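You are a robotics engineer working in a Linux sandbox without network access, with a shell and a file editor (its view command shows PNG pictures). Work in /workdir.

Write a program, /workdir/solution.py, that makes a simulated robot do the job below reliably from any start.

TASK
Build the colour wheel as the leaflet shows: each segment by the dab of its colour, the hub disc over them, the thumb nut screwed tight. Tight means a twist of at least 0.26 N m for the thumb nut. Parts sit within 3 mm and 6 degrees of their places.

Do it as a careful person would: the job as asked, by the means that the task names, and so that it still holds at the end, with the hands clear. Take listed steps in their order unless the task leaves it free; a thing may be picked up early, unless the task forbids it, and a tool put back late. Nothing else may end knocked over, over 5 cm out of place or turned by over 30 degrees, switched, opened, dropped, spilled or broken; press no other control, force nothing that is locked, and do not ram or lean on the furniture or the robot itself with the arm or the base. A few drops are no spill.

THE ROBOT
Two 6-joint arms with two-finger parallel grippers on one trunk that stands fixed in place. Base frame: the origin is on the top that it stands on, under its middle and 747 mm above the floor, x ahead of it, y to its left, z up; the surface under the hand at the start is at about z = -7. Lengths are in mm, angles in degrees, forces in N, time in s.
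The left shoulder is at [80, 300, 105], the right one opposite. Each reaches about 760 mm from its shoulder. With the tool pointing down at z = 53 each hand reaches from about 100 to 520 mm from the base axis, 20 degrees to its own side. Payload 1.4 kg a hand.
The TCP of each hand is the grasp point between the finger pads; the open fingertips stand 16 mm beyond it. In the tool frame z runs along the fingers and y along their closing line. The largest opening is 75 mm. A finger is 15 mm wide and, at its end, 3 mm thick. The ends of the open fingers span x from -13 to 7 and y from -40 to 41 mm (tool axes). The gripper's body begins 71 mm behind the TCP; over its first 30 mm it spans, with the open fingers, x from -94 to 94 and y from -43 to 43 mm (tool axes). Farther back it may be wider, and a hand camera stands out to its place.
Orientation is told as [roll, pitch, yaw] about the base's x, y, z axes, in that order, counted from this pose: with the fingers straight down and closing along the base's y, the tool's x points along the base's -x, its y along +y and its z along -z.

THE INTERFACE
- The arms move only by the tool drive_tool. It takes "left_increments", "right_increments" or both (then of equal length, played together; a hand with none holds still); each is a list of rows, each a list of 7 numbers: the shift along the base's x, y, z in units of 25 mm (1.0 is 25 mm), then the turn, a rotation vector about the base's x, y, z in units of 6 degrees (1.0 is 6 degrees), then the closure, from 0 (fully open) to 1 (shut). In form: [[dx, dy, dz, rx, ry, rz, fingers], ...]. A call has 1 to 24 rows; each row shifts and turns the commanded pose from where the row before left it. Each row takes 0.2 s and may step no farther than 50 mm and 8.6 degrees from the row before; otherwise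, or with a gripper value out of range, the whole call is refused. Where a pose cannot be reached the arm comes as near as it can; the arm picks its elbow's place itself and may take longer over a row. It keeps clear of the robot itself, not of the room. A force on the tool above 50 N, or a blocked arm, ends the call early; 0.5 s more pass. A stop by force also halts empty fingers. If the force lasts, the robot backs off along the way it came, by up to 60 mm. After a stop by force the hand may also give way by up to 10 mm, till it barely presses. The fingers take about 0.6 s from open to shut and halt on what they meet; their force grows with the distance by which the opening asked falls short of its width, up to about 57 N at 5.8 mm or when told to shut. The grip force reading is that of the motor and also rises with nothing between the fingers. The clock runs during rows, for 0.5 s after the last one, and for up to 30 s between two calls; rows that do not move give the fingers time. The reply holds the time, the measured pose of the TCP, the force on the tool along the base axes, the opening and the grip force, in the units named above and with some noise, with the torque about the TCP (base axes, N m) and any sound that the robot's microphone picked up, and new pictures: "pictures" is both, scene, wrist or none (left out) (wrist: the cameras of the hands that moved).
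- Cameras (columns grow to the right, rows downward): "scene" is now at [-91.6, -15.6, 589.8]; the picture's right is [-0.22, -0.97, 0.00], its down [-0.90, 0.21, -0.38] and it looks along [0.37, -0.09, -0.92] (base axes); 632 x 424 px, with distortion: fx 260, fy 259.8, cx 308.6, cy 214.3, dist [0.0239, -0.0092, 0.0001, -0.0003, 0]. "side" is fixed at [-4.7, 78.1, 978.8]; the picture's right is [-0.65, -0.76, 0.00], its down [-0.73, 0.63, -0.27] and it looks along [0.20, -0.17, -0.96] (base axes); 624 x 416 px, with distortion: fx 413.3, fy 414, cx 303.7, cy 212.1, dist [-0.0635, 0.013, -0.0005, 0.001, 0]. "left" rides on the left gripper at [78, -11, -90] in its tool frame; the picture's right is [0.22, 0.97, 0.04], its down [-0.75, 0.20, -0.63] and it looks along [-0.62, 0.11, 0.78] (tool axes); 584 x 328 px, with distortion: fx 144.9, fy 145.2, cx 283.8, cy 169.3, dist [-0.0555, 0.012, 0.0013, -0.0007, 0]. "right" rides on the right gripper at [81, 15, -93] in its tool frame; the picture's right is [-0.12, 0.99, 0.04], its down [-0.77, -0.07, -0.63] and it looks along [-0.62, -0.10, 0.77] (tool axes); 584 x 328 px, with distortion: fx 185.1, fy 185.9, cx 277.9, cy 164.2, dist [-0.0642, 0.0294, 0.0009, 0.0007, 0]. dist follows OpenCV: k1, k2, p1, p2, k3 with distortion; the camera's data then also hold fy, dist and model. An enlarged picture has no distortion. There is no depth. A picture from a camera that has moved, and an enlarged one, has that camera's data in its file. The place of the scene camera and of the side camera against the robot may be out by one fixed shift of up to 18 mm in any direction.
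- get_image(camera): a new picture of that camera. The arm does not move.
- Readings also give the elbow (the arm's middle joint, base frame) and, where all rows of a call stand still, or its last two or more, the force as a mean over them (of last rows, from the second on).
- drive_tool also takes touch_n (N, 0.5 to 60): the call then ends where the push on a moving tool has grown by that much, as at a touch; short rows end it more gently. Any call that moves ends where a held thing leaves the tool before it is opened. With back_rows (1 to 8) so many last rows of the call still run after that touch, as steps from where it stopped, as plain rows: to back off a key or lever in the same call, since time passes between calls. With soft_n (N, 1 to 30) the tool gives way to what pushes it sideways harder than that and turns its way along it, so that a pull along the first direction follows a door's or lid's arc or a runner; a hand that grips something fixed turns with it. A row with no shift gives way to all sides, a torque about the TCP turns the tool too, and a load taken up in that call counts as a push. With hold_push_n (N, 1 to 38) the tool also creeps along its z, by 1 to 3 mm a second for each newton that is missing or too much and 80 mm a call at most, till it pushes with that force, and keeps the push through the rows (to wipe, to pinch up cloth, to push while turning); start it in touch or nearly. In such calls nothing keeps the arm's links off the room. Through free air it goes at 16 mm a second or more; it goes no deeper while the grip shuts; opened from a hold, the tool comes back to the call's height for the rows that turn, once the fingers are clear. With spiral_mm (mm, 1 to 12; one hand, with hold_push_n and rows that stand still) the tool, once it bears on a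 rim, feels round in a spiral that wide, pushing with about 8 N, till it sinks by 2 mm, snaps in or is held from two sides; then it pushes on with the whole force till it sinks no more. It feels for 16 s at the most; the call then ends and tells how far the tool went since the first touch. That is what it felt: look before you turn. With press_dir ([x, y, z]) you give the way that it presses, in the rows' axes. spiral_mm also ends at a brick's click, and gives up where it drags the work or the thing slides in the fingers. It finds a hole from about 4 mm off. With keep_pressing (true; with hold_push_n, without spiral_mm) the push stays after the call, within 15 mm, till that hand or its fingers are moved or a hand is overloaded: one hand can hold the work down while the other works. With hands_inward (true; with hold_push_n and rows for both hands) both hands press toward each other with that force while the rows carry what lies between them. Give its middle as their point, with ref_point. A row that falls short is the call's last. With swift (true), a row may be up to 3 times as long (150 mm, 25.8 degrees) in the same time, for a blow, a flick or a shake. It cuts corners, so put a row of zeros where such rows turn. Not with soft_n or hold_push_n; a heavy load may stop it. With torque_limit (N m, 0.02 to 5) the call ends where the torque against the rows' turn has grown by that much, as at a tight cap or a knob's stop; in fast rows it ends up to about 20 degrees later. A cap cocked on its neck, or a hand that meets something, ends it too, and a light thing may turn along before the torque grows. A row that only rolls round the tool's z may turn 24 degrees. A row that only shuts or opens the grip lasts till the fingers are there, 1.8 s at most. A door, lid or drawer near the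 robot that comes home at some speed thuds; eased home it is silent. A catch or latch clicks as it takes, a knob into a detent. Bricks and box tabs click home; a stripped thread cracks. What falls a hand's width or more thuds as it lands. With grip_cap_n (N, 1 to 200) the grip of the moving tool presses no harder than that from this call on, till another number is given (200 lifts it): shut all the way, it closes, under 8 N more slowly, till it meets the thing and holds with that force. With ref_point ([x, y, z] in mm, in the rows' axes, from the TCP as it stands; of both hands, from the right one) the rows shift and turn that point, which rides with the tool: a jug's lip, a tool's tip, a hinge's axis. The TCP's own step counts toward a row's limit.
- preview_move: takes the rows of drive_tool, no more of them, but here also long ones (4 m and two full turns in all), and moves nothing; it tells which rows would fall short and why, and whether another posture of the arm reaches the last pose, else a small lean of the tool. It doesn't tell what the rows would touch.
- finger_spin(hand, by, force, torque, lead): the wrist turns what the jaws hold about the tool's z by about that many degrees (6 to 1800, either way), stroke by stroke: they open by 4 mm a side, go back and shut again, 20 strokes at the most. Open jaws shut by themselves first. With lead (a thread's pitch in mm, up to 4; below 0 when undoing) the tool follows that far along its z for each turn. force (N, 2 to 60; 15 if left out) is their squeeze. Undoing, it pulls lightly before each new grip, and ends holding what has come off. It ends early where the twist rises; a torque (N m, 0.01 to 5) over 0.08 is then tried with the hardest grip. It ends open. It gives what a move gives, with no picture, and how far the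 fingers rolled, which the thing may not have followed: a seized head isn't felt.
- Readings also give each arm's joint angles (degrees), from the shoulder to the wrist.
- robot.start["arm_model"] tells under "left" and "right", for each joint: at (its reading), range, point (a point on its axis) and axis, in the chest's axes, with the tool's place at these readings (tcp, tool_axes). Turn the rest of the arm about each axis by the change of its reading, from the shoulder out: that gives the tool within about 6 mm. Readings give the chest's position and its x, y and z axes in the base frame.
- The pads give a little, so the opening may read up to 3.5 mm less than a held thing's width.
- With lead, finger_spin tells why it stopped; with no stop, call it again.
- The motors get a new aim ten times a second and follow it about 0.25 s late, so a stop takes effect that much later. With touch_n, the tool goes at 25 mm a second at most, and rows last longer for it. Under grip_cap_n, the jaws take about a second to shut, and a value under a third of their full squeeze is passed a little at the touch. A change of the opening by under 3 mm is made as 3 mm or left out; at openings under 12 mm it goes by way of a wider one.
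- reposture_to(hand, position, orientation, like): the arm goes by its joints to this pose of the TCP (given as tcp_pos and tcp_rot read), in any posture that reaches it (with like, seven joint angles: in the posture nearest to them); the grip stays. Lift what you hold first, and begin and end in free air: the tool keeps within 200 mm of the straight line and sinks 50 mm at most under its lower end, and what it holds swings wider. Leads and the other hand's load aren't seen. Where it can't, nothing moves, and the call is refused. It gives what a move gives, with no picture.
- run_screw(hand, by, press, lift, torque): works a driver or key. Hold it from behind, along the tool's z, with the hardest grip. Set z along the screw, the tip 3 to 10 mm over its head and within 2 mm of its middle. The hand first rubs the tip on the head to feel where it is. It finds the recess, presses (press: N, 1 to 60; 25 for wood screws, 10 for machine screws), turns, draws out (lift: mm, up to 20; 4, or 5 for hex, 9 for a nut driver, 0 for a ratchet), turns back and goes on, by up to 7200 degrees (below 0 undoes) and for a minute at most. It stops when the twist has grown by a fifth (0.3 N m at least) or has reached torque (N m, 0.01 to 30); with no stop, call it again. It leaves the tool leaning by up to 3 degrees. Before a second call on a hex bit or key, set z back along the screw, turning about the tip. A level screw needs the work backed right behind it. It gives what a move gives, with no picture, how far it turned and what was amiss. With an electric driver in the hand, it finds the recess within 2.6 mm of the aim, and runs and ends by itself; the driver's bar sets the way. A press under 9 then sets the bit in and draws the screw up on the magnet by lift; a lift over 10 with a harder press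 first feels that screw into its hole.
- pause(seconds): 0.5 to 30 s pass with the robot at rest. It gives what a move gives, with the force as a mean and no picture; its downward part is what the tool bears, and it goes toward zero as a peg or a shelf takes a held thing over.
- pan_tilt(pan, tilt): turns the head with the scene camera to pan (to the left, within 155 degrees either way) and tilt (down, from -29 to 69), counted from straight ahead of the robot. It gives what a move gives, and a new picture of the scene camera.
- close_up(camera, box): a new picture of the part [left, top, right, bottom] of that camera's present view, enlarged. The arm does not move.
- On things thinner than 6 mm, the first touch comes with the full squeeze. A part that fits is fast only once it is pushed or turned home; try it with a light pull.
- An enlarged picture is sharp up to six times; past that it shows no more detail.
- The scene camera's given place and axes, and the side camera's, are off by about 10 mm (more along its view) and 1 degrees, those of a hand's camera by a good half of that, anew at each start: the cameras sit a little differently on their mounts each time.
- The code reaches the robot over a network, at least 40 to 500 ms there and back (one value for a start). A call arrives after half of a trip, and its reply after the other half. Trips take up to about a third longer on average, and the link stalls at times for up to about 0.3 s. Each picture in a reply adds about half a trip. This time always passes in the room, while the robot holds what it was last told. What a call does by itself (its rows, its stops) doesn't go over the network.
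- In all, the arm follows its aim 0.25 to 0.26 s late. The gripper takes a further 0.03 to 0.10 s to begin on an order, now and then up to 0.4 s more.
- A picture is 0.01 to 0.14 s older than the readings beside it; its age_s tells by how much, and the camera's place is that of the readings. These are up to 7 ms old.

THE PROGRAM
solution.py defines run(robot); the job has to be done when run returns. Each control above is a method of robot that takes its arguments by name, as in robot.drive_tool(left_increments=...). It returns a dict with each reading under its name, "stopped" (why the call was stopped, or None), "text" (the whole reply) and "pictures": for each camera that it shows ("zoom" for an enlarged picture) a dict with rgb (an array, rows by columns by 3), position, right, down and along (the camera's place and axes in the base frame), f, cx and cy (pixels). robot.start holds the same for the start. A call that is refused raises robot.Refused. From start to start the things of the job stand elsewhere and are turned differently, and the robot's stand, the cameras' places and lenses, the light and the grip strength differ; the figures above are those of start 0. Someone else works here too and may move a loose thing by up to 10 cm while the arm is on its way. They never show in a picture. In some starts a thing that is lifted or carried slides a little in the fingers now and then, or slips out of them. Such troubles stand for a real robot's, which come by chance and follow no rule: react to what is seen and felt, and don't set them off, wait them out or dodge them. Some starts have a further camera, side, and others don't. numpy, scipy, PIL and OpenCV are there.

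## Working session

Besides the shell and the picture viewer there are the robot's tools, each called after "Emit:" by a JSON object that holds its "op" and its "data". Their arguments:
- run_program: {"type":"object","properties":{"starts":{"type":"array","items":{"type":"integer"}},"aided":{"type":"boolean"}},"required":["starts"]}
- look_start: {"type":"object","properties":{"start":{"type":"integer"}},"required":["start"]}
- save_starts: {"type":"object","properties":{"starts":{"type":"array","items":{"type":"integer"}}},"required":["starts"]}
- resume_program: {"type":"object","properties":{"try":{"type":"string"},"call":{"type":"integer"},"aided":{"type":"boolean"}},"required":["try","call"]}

Start 0 reads:
clock: 0.0
left_tcp_pos: [400.3, 296.1, 101.5]
left_tcp_rot: [-0.4, 0.5, 0.0]
left_force: [0.2, 0.2, 0.1]
left_wrist_torque: [0.01, 0.01, 0.0]
left_opening: 75.2
left_grip_force: 0.0
left_joint angles: [0.5, 25.6, 0.0, 78.5, 76.4, 89.6, 0.4]
left_elbow: [194.0, 299.2, 343.0]
right_tcp_pos: [398.2, -295.8, 118.2]
right_tcp_rot: [0.4, 1.9, -0.1]
right_force: [-0.5, -0.6, 0.1]
right_wrist_torque: [-0.03, -0.02, -0.03]
right_opening: 75.2
right_grip_force: 0.0
right_joint angles: [0.4, 26.7, 0.0, 73.5, 81.8, 89.6, 0.5]
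right_elbow: [197.8, -299.0, 341.0]
chest position: [-0.0, -0.0, 105.1]
chest axes: [[1.0, 0.0, 0.0], [0.0, 1.0, 0.0], [0.0, 0.0, 1.0]]
head pan, tilt: [-12.8, 67.5]
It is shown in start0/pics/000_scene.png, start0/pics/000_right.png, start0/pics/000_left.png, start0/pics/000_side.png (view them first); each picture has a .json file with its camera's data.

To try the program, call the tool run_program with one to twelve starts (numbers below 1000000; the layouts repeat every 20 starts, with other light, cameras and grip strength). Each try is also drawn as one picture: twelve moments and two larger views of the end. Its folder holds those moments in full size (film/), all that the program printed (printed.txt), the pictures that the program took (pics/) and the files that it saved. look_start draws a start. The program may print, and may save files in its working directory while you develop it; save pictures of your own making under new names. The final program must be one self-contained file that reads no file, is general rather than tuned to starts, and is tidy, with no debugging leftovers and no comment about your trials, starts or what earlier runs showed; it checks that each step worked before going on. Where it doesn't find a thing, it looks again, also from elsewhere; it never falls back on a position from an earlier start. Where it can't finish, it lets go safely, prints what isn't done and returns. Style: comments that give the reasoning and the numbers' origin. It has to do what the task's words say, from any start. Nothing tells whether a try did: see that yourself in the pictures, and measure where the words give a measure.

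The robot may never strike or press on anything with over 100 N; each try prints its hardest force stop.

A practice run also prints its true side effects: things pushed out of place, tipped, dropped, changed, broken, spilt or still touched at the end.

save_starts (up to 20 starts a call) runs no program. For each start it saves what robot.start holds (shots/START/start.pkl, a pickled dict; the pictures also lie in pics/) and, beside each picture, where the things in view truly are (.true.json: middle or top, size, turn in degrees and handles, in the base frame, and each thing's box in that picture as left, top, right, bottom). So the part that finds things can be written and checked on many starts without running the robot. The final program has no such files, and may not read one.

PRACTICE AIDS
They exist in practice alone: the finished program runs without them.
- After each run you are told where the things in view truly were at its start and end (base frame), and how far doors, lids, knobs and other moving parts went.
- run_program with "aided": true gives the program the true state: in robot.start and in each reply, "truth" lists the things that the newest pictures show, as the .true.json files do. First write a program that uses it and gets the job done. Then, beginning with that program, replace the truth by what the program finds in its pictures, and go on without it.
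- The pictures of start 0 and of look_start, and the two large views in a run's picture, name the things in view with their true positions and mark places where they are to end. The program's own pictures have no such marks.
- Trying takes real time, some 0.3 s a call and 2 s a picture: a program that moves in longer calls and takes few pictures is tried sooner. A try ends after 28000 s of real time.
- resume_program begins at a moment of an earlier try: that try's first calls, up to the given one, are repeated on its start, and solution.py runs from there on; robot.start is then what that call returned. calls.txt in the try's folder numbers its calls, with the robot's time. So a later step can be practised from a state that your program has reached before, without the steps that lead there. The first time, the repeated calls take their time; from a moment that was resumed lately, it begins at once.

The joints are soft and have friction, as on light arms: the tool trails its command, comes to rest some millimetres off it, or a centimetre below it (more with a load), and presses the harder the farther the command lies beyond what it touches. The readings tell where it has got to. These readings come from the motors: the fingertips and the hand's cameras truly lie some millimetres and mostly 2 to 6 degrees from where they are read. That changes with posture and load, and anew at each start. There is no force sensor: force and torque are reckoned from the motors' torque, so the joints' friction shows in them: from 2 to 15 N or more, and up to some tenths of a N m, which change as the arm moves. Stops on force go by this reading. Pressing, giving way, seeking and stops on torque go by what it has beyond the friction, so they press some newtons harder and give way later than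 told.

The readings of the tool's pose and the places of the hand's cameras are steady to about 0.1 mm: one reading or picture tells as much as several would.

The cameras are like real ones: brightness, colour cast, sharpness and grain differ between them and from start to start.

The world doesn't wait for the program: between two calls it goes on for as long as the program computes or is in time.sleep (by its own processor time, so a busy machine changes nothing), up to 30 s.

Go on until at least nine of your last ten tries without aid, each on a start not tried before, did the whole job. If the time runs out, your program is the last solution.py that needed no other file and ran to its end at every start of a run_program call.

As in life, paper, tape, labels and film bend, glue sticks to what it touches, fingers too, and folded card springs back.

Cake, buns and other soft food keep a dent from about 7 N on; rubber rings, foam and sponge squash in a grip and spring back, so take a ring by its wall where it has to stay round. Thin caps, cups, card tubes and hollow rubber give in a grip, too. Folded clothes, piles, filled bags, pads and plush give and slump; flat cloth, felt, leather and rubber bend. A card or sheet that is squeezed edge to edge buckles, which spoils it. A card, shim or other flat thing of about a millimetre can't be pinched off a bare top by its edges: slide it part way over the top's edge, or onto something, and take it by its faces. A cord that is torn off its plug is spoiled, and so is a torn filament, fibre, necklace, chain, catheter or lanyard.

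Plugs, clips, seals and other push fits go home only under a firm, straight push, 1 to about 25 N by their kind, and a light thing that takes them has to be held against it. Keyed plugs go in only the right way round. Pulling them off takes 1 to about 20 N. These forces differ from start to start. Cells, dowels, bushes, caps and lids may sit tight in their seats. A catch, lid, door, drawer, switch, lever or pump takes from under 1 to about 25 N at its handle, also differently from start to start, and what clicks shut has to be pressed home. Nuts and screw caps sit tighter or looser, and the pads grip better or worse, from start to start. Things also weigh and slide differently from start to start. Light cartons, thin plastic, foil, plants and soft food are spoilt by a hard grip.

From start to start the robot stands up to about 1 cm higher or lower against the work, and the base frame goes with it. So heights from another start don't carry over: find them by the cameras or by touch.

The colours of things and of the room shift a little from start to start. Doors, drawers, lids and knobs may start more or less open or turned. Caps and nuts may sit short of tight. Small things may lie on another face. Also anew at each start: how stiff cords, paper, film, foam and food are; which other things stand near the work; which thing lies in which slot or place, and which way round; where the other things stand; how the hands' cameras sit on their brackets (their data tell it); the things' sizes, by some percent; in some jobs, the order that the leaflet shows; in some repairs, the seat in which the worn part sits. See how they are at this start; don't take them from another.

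```bash
cd /workdir; ls -laR . | head -60; cat start0/pics/*.json; nproc; free -g; python3 -c "import cv2, scipy, numpy; print(cv2.__version__, scipy.__version__, numpy.__version__)"
```

```text
.:
total 16
drwxr-xr-x  4 agent agent 4096 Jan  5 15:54 .
drwxr-xr-x 22 root  root  4096 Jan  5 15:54 ..
drwxr-xr-x  2 agent agent 4096 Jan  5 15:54 pics
drwxr-xr-x  3 agent agent 4096 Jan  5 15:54 start0

./pics:
total 8
drwxr-xr-x 2 agent agent 4096 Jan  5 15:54 .
drwxr-xr-x 4 agent agent 4096 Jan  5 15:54 ..

./start0:
total 12
drwxr-xr-x 3 agent agent 4096 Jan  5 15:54 .
drwxr-xr-x 4 agent agent 4096 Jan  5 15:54 ..
drwxr-xr-x 2 agent agent 4096 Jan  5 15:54 pics

./start0/pics:
total 1408
drwxr-xr-x 2 agent agent   4096 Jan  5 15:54 .
drwxr-xr-x 3 agent agent   4096 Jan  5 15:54 ..
-rw-r--r-- 1 agent agent    274 Jan  1  1970 000_left.json
-rw-r--r-- 1 agent agent 271119 Jan  1  1970 000_left.png
-rw-r--r-- 1 agent agent    276 Jan  1  1970 000_right.json
-rw-r--r-- 1 agent agent 285075 Jan  1  1970 000_right.png
-rw-r--r-- 1 agent agent    273 Jan  1  1970 000_scene.json
-rw-r--r-- 1 agent agent 413452 Jan  1  1970 000_scene.png
-rw-r--r-- 1 agent agent    270 Jan  1  1970 000_side.json
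-rw-r--r-- 1 agent agent 438596 Jan  1  1970 000_side.png
{"position": [322.6, 285.5, 193.9], "right": [-0.2201, 0.9743, -0.0475], "down": [0.7569, 0.2013, 0.6218], "along": [0.6154, 0.1009, -0.7817], "f": 144.9, "cx": 283.8, "cy": 169.3, "fy": 145.2, "dist": [-0.0555, 0.012, 0.0013, -0.0007, 0], "model": "radial", "age_s": 0.024}{"position": [319.8, -282.1, 214.6], "right": [0.1158, 0.9927, -0.0343], "down": [0.7935, -0.0717, 0.6043], "along": [0.5974, -0.0972, -0.7961], "f": 185.1, "cx": 277.9, "cy": 164.2, "fy": 185.9, "dist": [-0.0642, 0.0294, 0.0009, 0.0007, 0], "model": "radial", "age_s": 0.056}{"position": [-91.6, -15.6, 589.8], "right": [-0.2222, -0.975, 0.0], "down": [-0.9008, 0.2053, -0.3826], "along": [0.3731, -0.085, -0.9239], "f": 260.0, "cx": 308.6, "cy": 214.3, "fy": 259.8, "dist": [0.0239, -0.0092, 0.0001, -0.0003, 0], "model": "radial", "age_s": 0.036}{"position": [-4.7, 78.1, 978.8], "right": [-0.649, -0.7608, 0.0], "down": [-0.7328, 0.6251, -0.2689], "along": [0.2046, -0.1745, -0.9632], "f": 413.3, "cx": 303.7, "cy": 212.1, "fy": 414.0, "dist": [-0.0635, 0.013, -0.0005, 0.001, 0], "model": "radial", "age_s": 0.023}2
               total        used        free      shared  buff/cache   available
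Mem:               3           0           3           0           0           3
Swap:              0           0           0
4.12.0 1.16.1 2.3.5
```

View /workdir/start0/pics/000_scene.png

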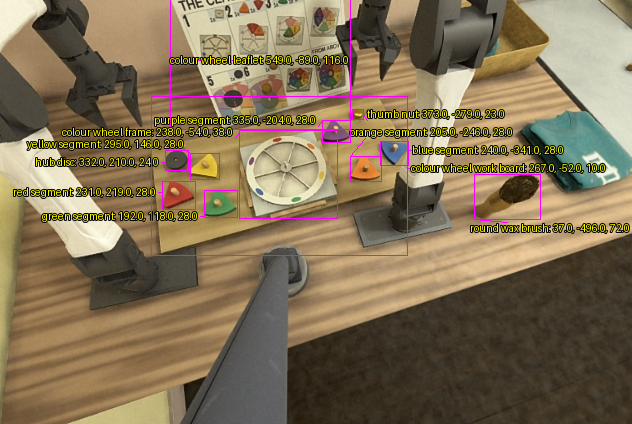

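View /workdir/start0/pics/000_side.png

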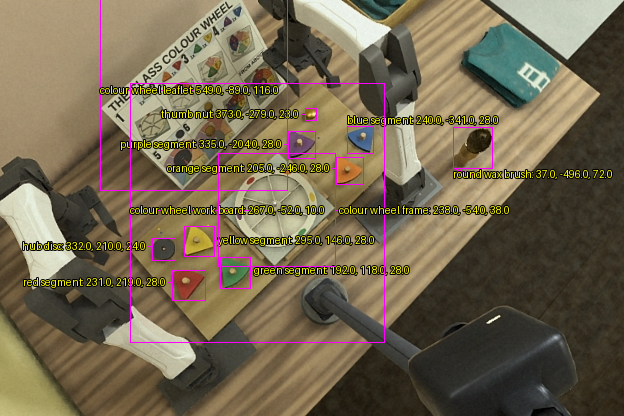

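View /workdir/start0/pics/000_left.png

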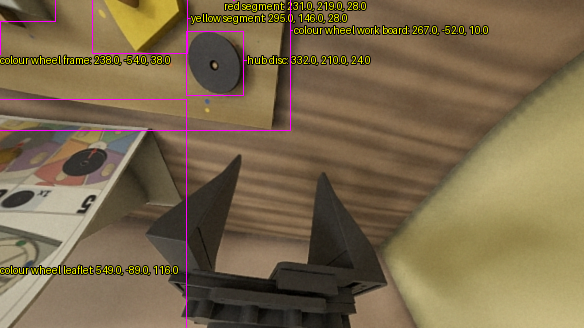

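View /workdir/start0/pics/000_right.png

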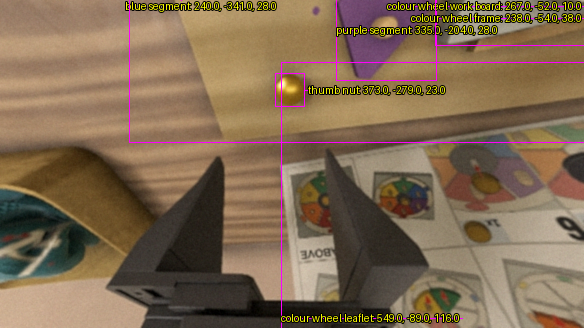

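Emit:
{"op": "save_starts", "data": {"starts": [0,1,2,3,4,5,6,7,8,9,10,11,12,13,14,15,16,17,18,19]}}

```text
shots/0: start.pkl, pics/000_scene.true.json, pics/000_right.true.json, pics/000_left.true.json, pics/000_side.true.json
shots/1: start.pkl, pics/000_scene.true.json, pics/000_right.true.json, pics/000_left.true.json, pics/000_side.true.json
shots/2: start.pkl, pics/000_scene.true.json, pics/000_right.true.json, pics/000_left.true.json, pics/000_side.true.json
shots/3: start.pkl, pics/000_scene.true.json, pics/000_right.true.json, pics/000_left.true.json, pics/000_side.true.json
shots/4: start.pkl, pics/000_scene.true.json, pics/000_right.true.json, pics/000_left.true.json, pics/000_side.true.json
shots/5: start.pkl, pics/000_scene.true.json, pics/000_right.true.json, pics/000_left.true.json, pics/000_side.true.json
shots/6: start.pkl, pics/000_scene.true.json, pics/000_right.true.json, pics/000_left.true.json, pics/000_side.true.json
shots/7: start.pkl, pics/000_scene.true.json, pics/000_right.true.json, pics/000_left.true.json, pics/000_side.true.json
shots/8: start.pkl, pics/000_scene.true.json, pics/000_right.true.json, pics/000_left.true.json, pics/000_side.true.json
shots/9: start.pkl, pics/000_scene.true.json, pics/000_right.true.json, pics/000_left.true.json, pics/000_side.true.json
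shots/10: start.pkl, pics/000_scene.true.json, pics/000_right.true.json, pics/000_left.true.json, pics/000_side.true.json
shots/11: start.pkl, pics/000_scene.true.json, pics/000_right.true.json, pics/000_left.true.json, pics/000_side.true.json
shots/12: start.pkl, pics/000_scene.true.json, pics/000_right.true.json, pics/000_left.true.json, pics/000_side.true.json
shots/13: start.pkl, pics/000_scene.true.json, pics/000_right.true.json, pics/000_left.true.json, pics/000_side.true.json
shots/14: start.pkl, pics/000_scene.true.json, pics/000_right.true.json, pics/000_left.true.json, pics/000_side.true.json
shots/15: start.pkl, pics/000_scene.true.json, pics/000_right.true.json, pics/000_left.true.json, pics/000_side.true.json
shots/16: start.pkl, pics/000_scene.true.json, pics/000_right.true.json, pics/000_left.true.json, pics/000_side.true.json
shots/17: start.pkl, pics/000_scene.true.json, pics/000_right.true.json, pics/000_left.true.json, pics/000_side.true.json
shots/18: start.pkl, pics/000_scene.true.json, pics/000_right.true.json, pics/000_left.true.json, pics/000_side.true.json
shots/19: start.pkl, pics/000_scene.true.json, pics/000_right.true.json, pics/000_left.true.json, pics/000_side.true.json
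```

Emit:
{"op": "look_start", "data": {"start": 1}}

```text
clock: 0.0
left_tcp_pos: [398.5, 296.1, 112.1]
left_tcp_rot: [-0.4, 0.9, 0.0]
left_force: [0.3, 0.1, 0.1]
left_wrist_torque: [-0.01, -0.03, 0.05]
left_opening: 75.0
left_grip_force: 0.1
left_joint angles: [0.4, 25.6, 0.0, 76.2, 79.0, 89.6, 0.4]
left_elbow: [194.0, 299.0, 343.1]
right_tcp_pos: [398.3, -295.9, 118.5]
right_tcp_rot: [0.4, 2.0, 0.1]
right_force: [-0.4, 0.4, 0.0]
right_wrist_torque: [-0.02, 0.02, -0.01]
right_opening: 75.0
right_grip_force: 0.0
right_joint angles: [0.5, 26.8, 0.0, 73.3, 81.9, 89.6, 0.3]
right_elbow: [199.3, -299.1, 341.1]
chest position: [-0.0, -0.1, 105.0]
chest axes: [[1.0, 0.0, 0.0], [0.0, 1.0, 0.0], [0.0, 0.0, 1.0]]
head pan, tilt: [-21.1, 50.4]
pictures: runs/002_start1/pics/000_scene.png, runs/002_start1/pics/000_right.png, runs/002_start1/pics/000_left.png, runs/002_start1/pics/000_side.png
```

```bash
cd /workdir; cat shots/0/pics/000_scene.true.json; echo; python3 -c "
import pickle
d=pickle.load(open('shots/0/start.pkl','rb'))
for k,v in d.items():
    if k=='pictures':
        for c,p in v.items(): print(c,{a:(b if a!='rgb' else b.shape) for a,b in p.items()})
    else: print(k,repr(v))
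"; ls shots/*/pics | head -40
```

```text
{"time_s": 0.0, "things": [{"name": "red segment", "centre": [231.0, 219.0, 28.0], "size": [75.0, 65.0, 29.0], "yaw": -137.0, "tilt": 0, "foot_top_z": [13.0, 42.0], "box": [162, 181, 195, 209]}, {"name": "orange segment", "centre": [205.0, -246.0, 28.0], "size": [75.0, 65.0, 29.0], "yaw": 78.0, "tilt": 0, "foot_top_z": [13.0, 42.0], "box": [350, 156, 381, 181]}, {"name": "yellow segment", "centre": [295.0, 146.0, 28.0], "size": [75.0, 65.0, 29.0], "yaw": -172.0, "tilt": 0, "foot_top_z": [13.0, 42.0], "box": [190, 153, 219, 179]}, {"name": "green segment", "centre": [192.0, 118.0, 28.0], "size": [75.0, 65.0, 29.0], "yaw": 90.0, "tilt": 0, "foot_top_z": [13.0, 42.0], "box": [204, 190, 237, 217]}, {"name": "blue segment", "centre": [240.0, -341.0, 28.0], "size": [75.0, 65.0, 29.0], "yaw": 9.0, "tilt": 0, "foot_top_z": [13.0, 42.0], "box": [380, 141, 408, 165]}, {"name": "purple segment", "centre": [335.0, -204.0, 28.0], "size": [75.0, 65.0, 29.0], "yaw": 84.0, "tilt": 0, "foot_top_z": [13.0, 42.0], "box": [322, 120, 350, 142]}, {"name": "hub disc", "centre": [332.0, 210.0, 24.0], "size": [52.0, 50.0, 9.0], "yaw": -104.0, "tilt": 0, "foot_top_z": [20.0, 28.0], "box": [165, 150, 188, 170]}, {"name": "thumb nut", "centre": [373.0, -279.0, 23.0], "size": [28.0, 28.0, 19.0], "yaw": 117.0, "tilt": 0, "foot_top_z": [13.0, 32.0], "box": [352, 109, 363, 119]}, {"name": "colour wheel leaflet", "centre": [549.0, -89.0, 116.0], "size": [391.0, 179.0, 247.0], "yaw": -82.0, "tilt": 0, "foot_top_z": [-7.0, 240.0], "box": [170, -4, 350, 129]}, {"name": "colour wheel work board", "centre": [267.0, -52.0, 10.0], "size": [640.0, 291.0, 34.0], "yaw": -86.0, "tilt": 0, "foot_top_z": [-7.0, 27.0], "box": [151, 96, 407, 255]}, {"name": "colour wheel frame",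 "centre": [238.0, -54.0, 38.0], "size": [198.0, 198.0, 50.0], "yaw": -86.0, "tilt": 0, "foot_top_z": [13.0, 63.0], "box": [239, 130, 337, 218]}, {"name": "round wax brush", "centre": [37.0, -496.0, 72.0], "size": [54.0, 54.0, 159.0], "yaw": 108.0, "tilt": 0, "foot_top_z": [-7.0, 152.0], "box": [474, 174, 540, 219]}]}
stopped None
text 'clock: 0.0\nleft_tcp_pos: [400.3, 296.1, 101.5]\nleft_tcp_rot: [-0.4, 0.5, 0.0]\nleft_force: [0.2, 0.2, 0.1]\nleft_wrist_torque: [0.01, 0.01, 0.0]\nleft_opening: 75.2\nleft_grip_force: 0.0\nleft_joint angles: [0.5, 25.6, 0.0, 78.5, 76.4, 89.6, 0.4]\nleft_elbow: [194.0, 299.2, 343.0]\nright_tcp_pos: [398.2, -295.8, 118.2]\nright_tcp_rot: [0.4, 1.9, -0.1]\nright_force: [-0.5, -0.6, 0.1]\nright_wrist_torque: [-0.03, -0.02, -0.03]\nright_opening: 75.2\nright_grip_force: 0.0\nright_joint angles: [0.4, 26.7, 0.0, 73.5, 81.8, 89.6, 0.5]\nright_elbow: [197.8, -299.0, 341.0]\nchest position: [-0.0, -0.0, 105.1]\nchest axes: [[1.0, 0.0, 0.0], [0.0, 1.0, 0.0], [0.0, 0.0, 1.0]]\nhead pan, tilt: [-12.8, 67.5]'
clock 0.0
left_tcp_pos [400.3, 296.1, 101.5]
left_tcp_rot [-0.4, 0.5, 0.0]
left_force [0.2, 0.2, 0.1]
left_wrist_torque [0.01, 0.01, 0.0]
left_opening 75.2
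left_grip_force 0.0
left_joint angles [0.5, 25.6, 0.0, 78.5, 76.4, 89.6, 0.4]
left_elbow [194.0, 299.2, 343.0]
right_tcp_pos [398.2, -295.8, 118.2]
right_tcp_rot [0.4, 1.9, -0.1]
right_force [-0.5, -0.6, 0.1]
right_wrist_torque [-0.03, -0.02, -0.03]
right_opening 75.2
right_grip_force 0.0
right_joint angles [0.4, 26.7, 0.0, 73.5, 81.8, 89.6, 0.5]
right_elbow [197.8, -299.0, 341.0]
chest position [-0.0, -0.0, 105.1]
chest axes [[1.0, 0.0, 0.0], [0.0, 1.0, 0.0], [0.0, 0.0, 1.0]]
head pan, tilt [-12.8, 67.5]
scene {'position': array([-91.6, -15.6, 589.8]), 'right': array([-0.2222, -0.975 ,  0.    ]), 'down': array([-0.9008,  0.2053, -0.3826]), 'along': array([ 0.3731, -0.085 , -0.9239]), 'f': 260.0, 'cx': 308.6, 'cy': 214.3, 'fy': 259.8, 'dist': array([ 0.0239, -0.0092,  0.0001, -0.0003,  0.    ]), 'model': 'radial', 'age_s': 0.036, 'rgb': (424, 632, 3)}
right {'position': array([ 319.8, -282.1,  214.6]), 'right': array([ 0.1158,  0.9927, -0.0343]), 'down': array([ 0.7935, -0.0717,  0.6043]), 'along': array([ 0.5974, -0.0972, -0.7961]), 'f': 185.1, 'cx': 277.9, 'cy': 164.2, 'fy': 185.9, 'dist': array([-0.0642,  0.0294,  0.0009,  0.0007,  0.    ]), 'model': 'radial', 'age_s': 0.056, 'rgb': (328, 584, 3)}
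left {'position': array([322.6, 285.5, 193.9]), 'right': array([-0.2201,  0.9743, -0.0475]), 'down': array([0.7569, 0.2013, 0.6218]), 'along': array([ 0.6154,  0.1009, -0.7817]), 'f': 144.9, 'cx': 283.8, 'cy': 169.3, 'fy': 145.2, 'dist': array([-0.0555,  0.012 ,  0.0013, -0.0007,  0.    ]), 'model': 'radial', 'age_s': 0.024, 'rgb': (328, 584, 3)}
side {'position': array([ -4.7,  78.1, 978.8]), 'right': array([-0.649 , -0.7608,  0.    ]), 'down': array([-0.7328,  0.6251, -0.2689]), 'along': array([ 0.2046, -0.1745, -0.9632]), 'f': 413.3, 'cx': 303.7, 'cy': 212.1, 'fy': 414.0, 'dist': array([-0.0635,  0.013 , -0.0005,  0.001 ,  0.    ]), 'model': 'radial', 'age_s': 0.023, 'rgb': (416, 624, 3)}
arm_model {'left': {'at': [0.45, 25.59, 0.01, 78.55, 76.35, 89.62, 0.42], 'range': [[-148.0, 173.0], [-88.0, 118.0], [0.0, 0.0], [2.0, 175.0], [-88.0, 88.0], [2.0, 178.0], [-118.0, 118.0]], 'point': [[60.0, 300.0, -40.9], [80.0, 299.8, 0.0], [80.0, 299.8, 0.0], [194.0, 298.9, 238.1], [446.3, 296.9, 236.5], [485.1, 296.6, 162.1], [445.3, 296.7, 127.2]], 'axis': [[0.0, 0.0, -1.0], [0.0079, 1.0, 0.0], [0.0, 0.0, 0.0], [0.0079, 1.0, 0.0], [0.0079, 1.0, 0.0], [0.9999, -0.0079, -0.0086], [0.0086, 0.0066, 0.9999]], 'slides': [False, False, False, False, False, False, False], 'tcp': [400.2, 295.9, -3.4], 'tool_axes': [[-1.0, 0.0005, 0.0086], [0.0005, 1.0, -0.0066], [-0.0086, -0.0066, -0.9999]]}, 'right': {'at': [0.43, 26.66, 0.0, 73.46, 81.79, 89.61, 0.53], 'range': [[-148.0, 173.0], [-88.0, 118.0], [0.0, 0.0], [2.0, 175.0], [-88.0, 88.0], [2.0, 178.0], [-118.0, 118.0]], 'point': [[60.0, -300.0, -40.9], [80.0, -299.8, 0.0], [80.0, -299.8, 0.0], [198.5, -298.9, 236.0], [450.2, -297.0, 252.0], [487.2, -296.8, 176.7], [446.5, -296.8, 142.7]], 'axis': [[0.0, 0.0, 1.0], [-0.0076, 1.0, 0.0], [0.0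, 0.0, 0.0], [-0.0076, 1.0, 0.0], [-0.0076, 1.0, 0.0], [-0.9994, -0.0076, 0.0334], [-0.0334, 0.0065, -0.9994]], 'slides': [False, False, False, False, False, False, False], 'tcp': [398.2, -295.9, 13.3], 'tool_axes': [[-0.9994, 0.0017, 0.0334], [0.0019, 1.0, 0.0064], [-0.0334, 0.0065, -0.9994]]}}
shots/0/pics:
000_left.json
000_left.png
000_left.true.json
000_right.json
000_right.png
000_right.true.json
000_scene.json
000_scene.png
000_scene.true.json
000_side.json
000_side.png
000_side.true.json

shots/1/pics:
000_left.json
000_left.png
000_left.true.json
000_right.json
000_right.png
000_right.true.json
000_scene.json
000_scene.png
000_scene.true.json
000_side.json
000_side.png
000_side.true.json

shots/10/pics:
000_left.json
000_left.png
000_left.true.json
000_right.json
000_right.png
000_right.true.json
000_scene.json
000_scene.png
000_scene.true.json
000_side.json
000_side.png
```

View /workdir/runs/002_start1/pics/000_scene.png

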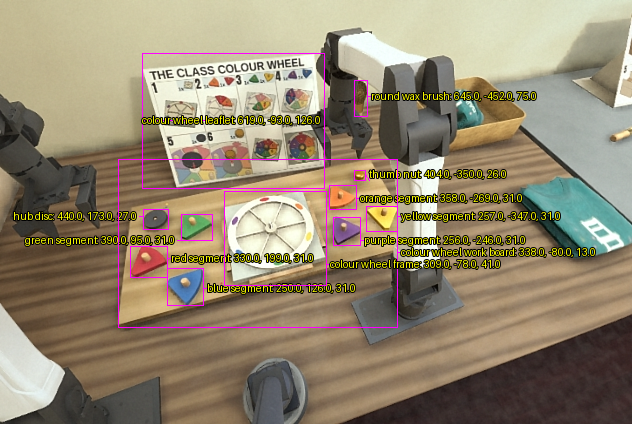

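```bash
cd /workdir; cat > summ.py <<'E'
import json,glob,pickle
for s in range(20):
    th={}
    for f in glob.glob(f'shots/{s}/pics/*.true.json'):
        for t in json.load(open(f))['things']: th[t['name']]=t
    d=pickle.load(open(f'shots/{s}/start.pkl','rb'))
    print('---',s,d['head pan, tilt'],{c:(p['rgb'].shape[:2],p['f']) for c,p in d['pictures'].items()},d['pictures']['scene']['position'])
    for n in sorted(th):
        t=th[n]; print('   ',n,t['centre'],t['size'],t['yaw'],t['tilt'],t['foot_top_z'])
E
python3 summ.py
cat > solution.py <<'E'
def run(robot):
    robot.pan_tilt(pan=-8, tilt=45)
    for box in ([200,100,420,250],[220,110,330,185],[310,110,420,185],[220,170,330,245],[310,170,420,245]):
        robot.close_up(camera='scene',box=box)
    r=robot.pan_tilt(pan=-8, tilt=60)
    for box in ([170,120,470,320],[240,160,400,270],[170,160,280,250],[360,150,470,250]):
        r=robot.close_up(camera='scene',box=box)
    print(r['text'])
    print({a:(b if a!='rgb' else b.shape) for a,b in r['pictures']['zoom'].items()})
E
```

```text
--- 0 [-12.8, 67.5] {'scene': ((424, 632), 260.0), 'right': ((328, 584), 185.1), 'left': ((328, 584), 144.9), 'side': ((416, 624), 413.3)} [-91.6 -15.6 589.8]
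    blue segment [240.0, -341.0, 28.0] [75.0, 65.0, 29.0] 9.0 0 [13.0, 42.0]
    colour wheel frame [238.0, -54.0, 38.0] [198.0, 198.0, 50.0] -86.0 0 [13.0, 63.0]
    colour wheel leaflet [549.0, -89.0, 116.0] [391.0, 179.0, 247.0] -82.0 0 [-7.0, 240.0]
    colour wheel work board [267.0, -52.0, 10.0] [640.0, 291.0, 34.0] -86.0 0 [-7.0, 27.0]
    green segment [192.0, 118.0, 28.0] [75.0, 65.0, 29.0] 90.0 0 [13.0, 42.0]
    hub disc [332.0, 210.0, 24.0] [52.0, 50.0, 9.0] -104.0 0 [20.0, 28.0]
    orange segment [205.0, -246.0, 28.0] [75.0, 65.0, 29.0] 78.0 0 [13.0, 42.0]
    purple segment [335.0, -204.0, 28.0] [75.0, 65.0, 29.0] 84.0 0 [13.0, 42.0]
    red segment [231.0, 219.0, 28.0] [75.0, 65.0, 29.0] -137.0 0 [13.0, 42.0]
    round wax brush [37.0, -496.0, 72.0] [54.0, 54.0, 159.0] 108.0 0 [-7.0, 152.0]
    thumb nut [373.0, -279.0, 23.0] [28.0, 28.0, 19.0] 117.0 0 [13.0, 32.0]
    yellow segment [295.0, 146.0, 28.0] [75.0, 65.0, 29.0] -172.0 0 [13.0, 42.0]
--- 1 [-21.1, 50.4] {'scene': ((424, 632), 297.6), 'right': ((328, 584), 138.3), 'left': ((328, 584), 156.7), 'side': ((416, 624), 442.0)} [-68.7 -35.1 615.1]
    blue segment [250.0, 126.0, 31.0] [76.0, 65.0, 29.0] 150.0 0 [16.0, 45.0]
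    colour wheel frame [309.0, -78.0, 41.0] [200.0, 200.0, 50.0] -94.0 0 [16.0, 66.0]
    colour wheel leaflet [619.0, -93.0, 126.0] [414.0, 190.0, 262.0] -99.0 0 [-5.0, 257.0]
    colour wheel work board [338.0, -80.0, 13.0] [648.0, 294.0, 34.0] -94.0 0 [-5.0, 30.0]
    green segment [390.0, 95.0, 31.0] [76.0, 65.0, 29.0] -130.0 0 [16.0, 45.0]
    hub disc [440.0, 173.0, 27.0] [53.0, 50.0, 9.0] -154.0 0 [23.0, 32.0]
    orange segment [358.0, -269.0, 31.0] [76.0, 65.0, 29.0] 95.0 0 [16.0, 45.0]
    purple segment [256.0, -246.0, 31.0] [76.0, 65.0, 29.0] -20.0 0 [16.0, 45.0]
    red segment [330.0, 199.0, 31.0] [76.0, 65.0, 29.0] -140.0 0 [16.0, 45.0]
    round wax brush [645.0, -452.0, 75.0] [54.0, 54.0, 159.0] -39.0 0 [-5.0, 154.0]
    thumb nut [404.0, -350.0, 26.0] [28.0, 28.0, 20.0] 177.0 0 [16.0, 36.0]
    yellow segment [257.0, -347.0, 31.0] [76.0, 65.0, 29.0] -107.0 0 [16.0, 45.0]
--- 2 [10.6, 56.4] {'scene': ((424, 632), 280.0), 'right': ((328, 584), 140.8), 'left': ((328, 584), 169.6), 'side': ((416, 624), 472.7)} [-72.6  16.4 605.3]
    blue segment [338.0, -145.0, 34.0] [74.0, 63.0, 28.0] -170.0 0 [19.0, 48.0]
    colour wheel frame [309.0, 40.0, 44.0] [193.0, 193.0, 49.0] -92.0 0 [19.0, 68.0]
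    colour wheel leaflet [622.0, 107.0, 128.0] [406.0, 186.0, 257.0] -94.0 0 [-1.0, 256.0]
    colour wheel work board [337.0, 39.0, 16.0] [625.0, 284.0, 33.0] -92.0 0 [-1.0, 33.0]
    green segment [302.0, -226.0, 34.0] [74.0, 63.0, 28.0] 75.0 0 [19.0, 48.0]
    hub disc [428.0, 287.0, 30.0] [51.0, 49.0, 9.0] -122.0 0 [26.0, 34.0]
    orange segment [256.0, 233.0, 34.0] [74.0, 63.0, 28.0] -37.0 0 [19.0, 48.0]
    purple segment [372.0, 194.0, 34.0] [74.0, 63.0, 28.0] 104.0 0 [19.0, 48.0]
    red segment [319.0, 314.0, 34.0] [74.0, 63.0, 28.0] 178.0 0 [19.0, 48.0]Traceback (most recent call last):
  File "/workdir/summ.py", line 9, in <module>
    t=th[n]; print('   ',n,t['centre'],t['size'],t['yaw'],t['tilt'],t['foot_top_z'])
                                       ~^^^^^^^^
KeyError: 'size'
```

Emit:
{"op": "run_program", "data": {"starts": [0], "aided": true}}

```text
start 0: the program ran to its end; ended at 5 s after 11 calls; force stops 0; side effects: none; picture: runs/003_start0/film.png
truly, at the start (base frame, mm): red segment middle [231.0, 219.0, 28.0], turned -137.0 degrees; orange segment middle [205.0, -246.0, 28.0], turned 78.0 degrees; yellow segment middle [295.0, 146.0, 28.0], turned -172.0 degrees; green segment middle [192.0, 118.0, 28.0], turned 90.0 degrees; blue segment middle [240.0, -341.0, 28.0], turned 9.0 degrees; purple segment middle [335.0, -204.0, 28.0], turned 84.0 degrees; hub disc middle [332.0, 210.0, 24.0], turned -104.0 degrees; thumb nut middle [373.0, -279.0, 23.0], turned 117.0 degrees; colour wheel leaflet middle [549.0, -89.0, 116.0], turned -82.0 degrees; colour wheel work board middle [267.0, -52.0, 10.0], turned -86.0 degrees; colour wheel frame middle [238.0, -54.0, 38.0], turned -86.0 degrees; round wax brush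 middle [37.0, -496.0, 72.0], turned 108.0 degrees
truly, at the end (base frame, mm): red segment middle [231.0, 219.0, 28.0], turned -137.0 degrees; orange segment middle [205.0, -246.0, 28.0], turned 78.0 degrees; yellow segment middle [295.0, 146.0, 28.0], turned -172.0 degrees; green segment middle [192.0, 118.0, 28.0], turned 90.0 degrees; blue segment middle [240.0, -341.0, 28.0], turned 9.0 degrees; purple segment middle [335.0, -204.0, 28.0], turned 84.0 degrees; hub disc middle [332.0, 210.0, 24.0], turned -104.0 degrees; thumb nut middle [373.0, -279.0, 23.0], turned 117.0 degrees; colour wheel leaflet middle [549.0, -89.0, 116.0], turned -82.0 degrees; colour wheel work board middle [267.0, -52.0, 10.0], turned -86.0 degrees; colour wheel frame middle [238.0, -54.0, 38.0], turned -86.0 degrees; round wax brush middle [37.0, -496.0, 72.0], turned 108.0 degrees
4.22 times; it has an f, cx and cy of its own
{'position': array([-77.7, -11.7, 599.8]), 'right': array([-0.1409, -0.99  ,  0.    ]), 'down': array([-0.8576,  0.122 , -0.4996]), 'along': array([ 0.4946, -0.0704, -0.8663]), 'f': 1095.9, 'cx': -129.9, 'cy': 270.7, 'age_s': 0.054, 'rgb': (421, 632, 3)}
```

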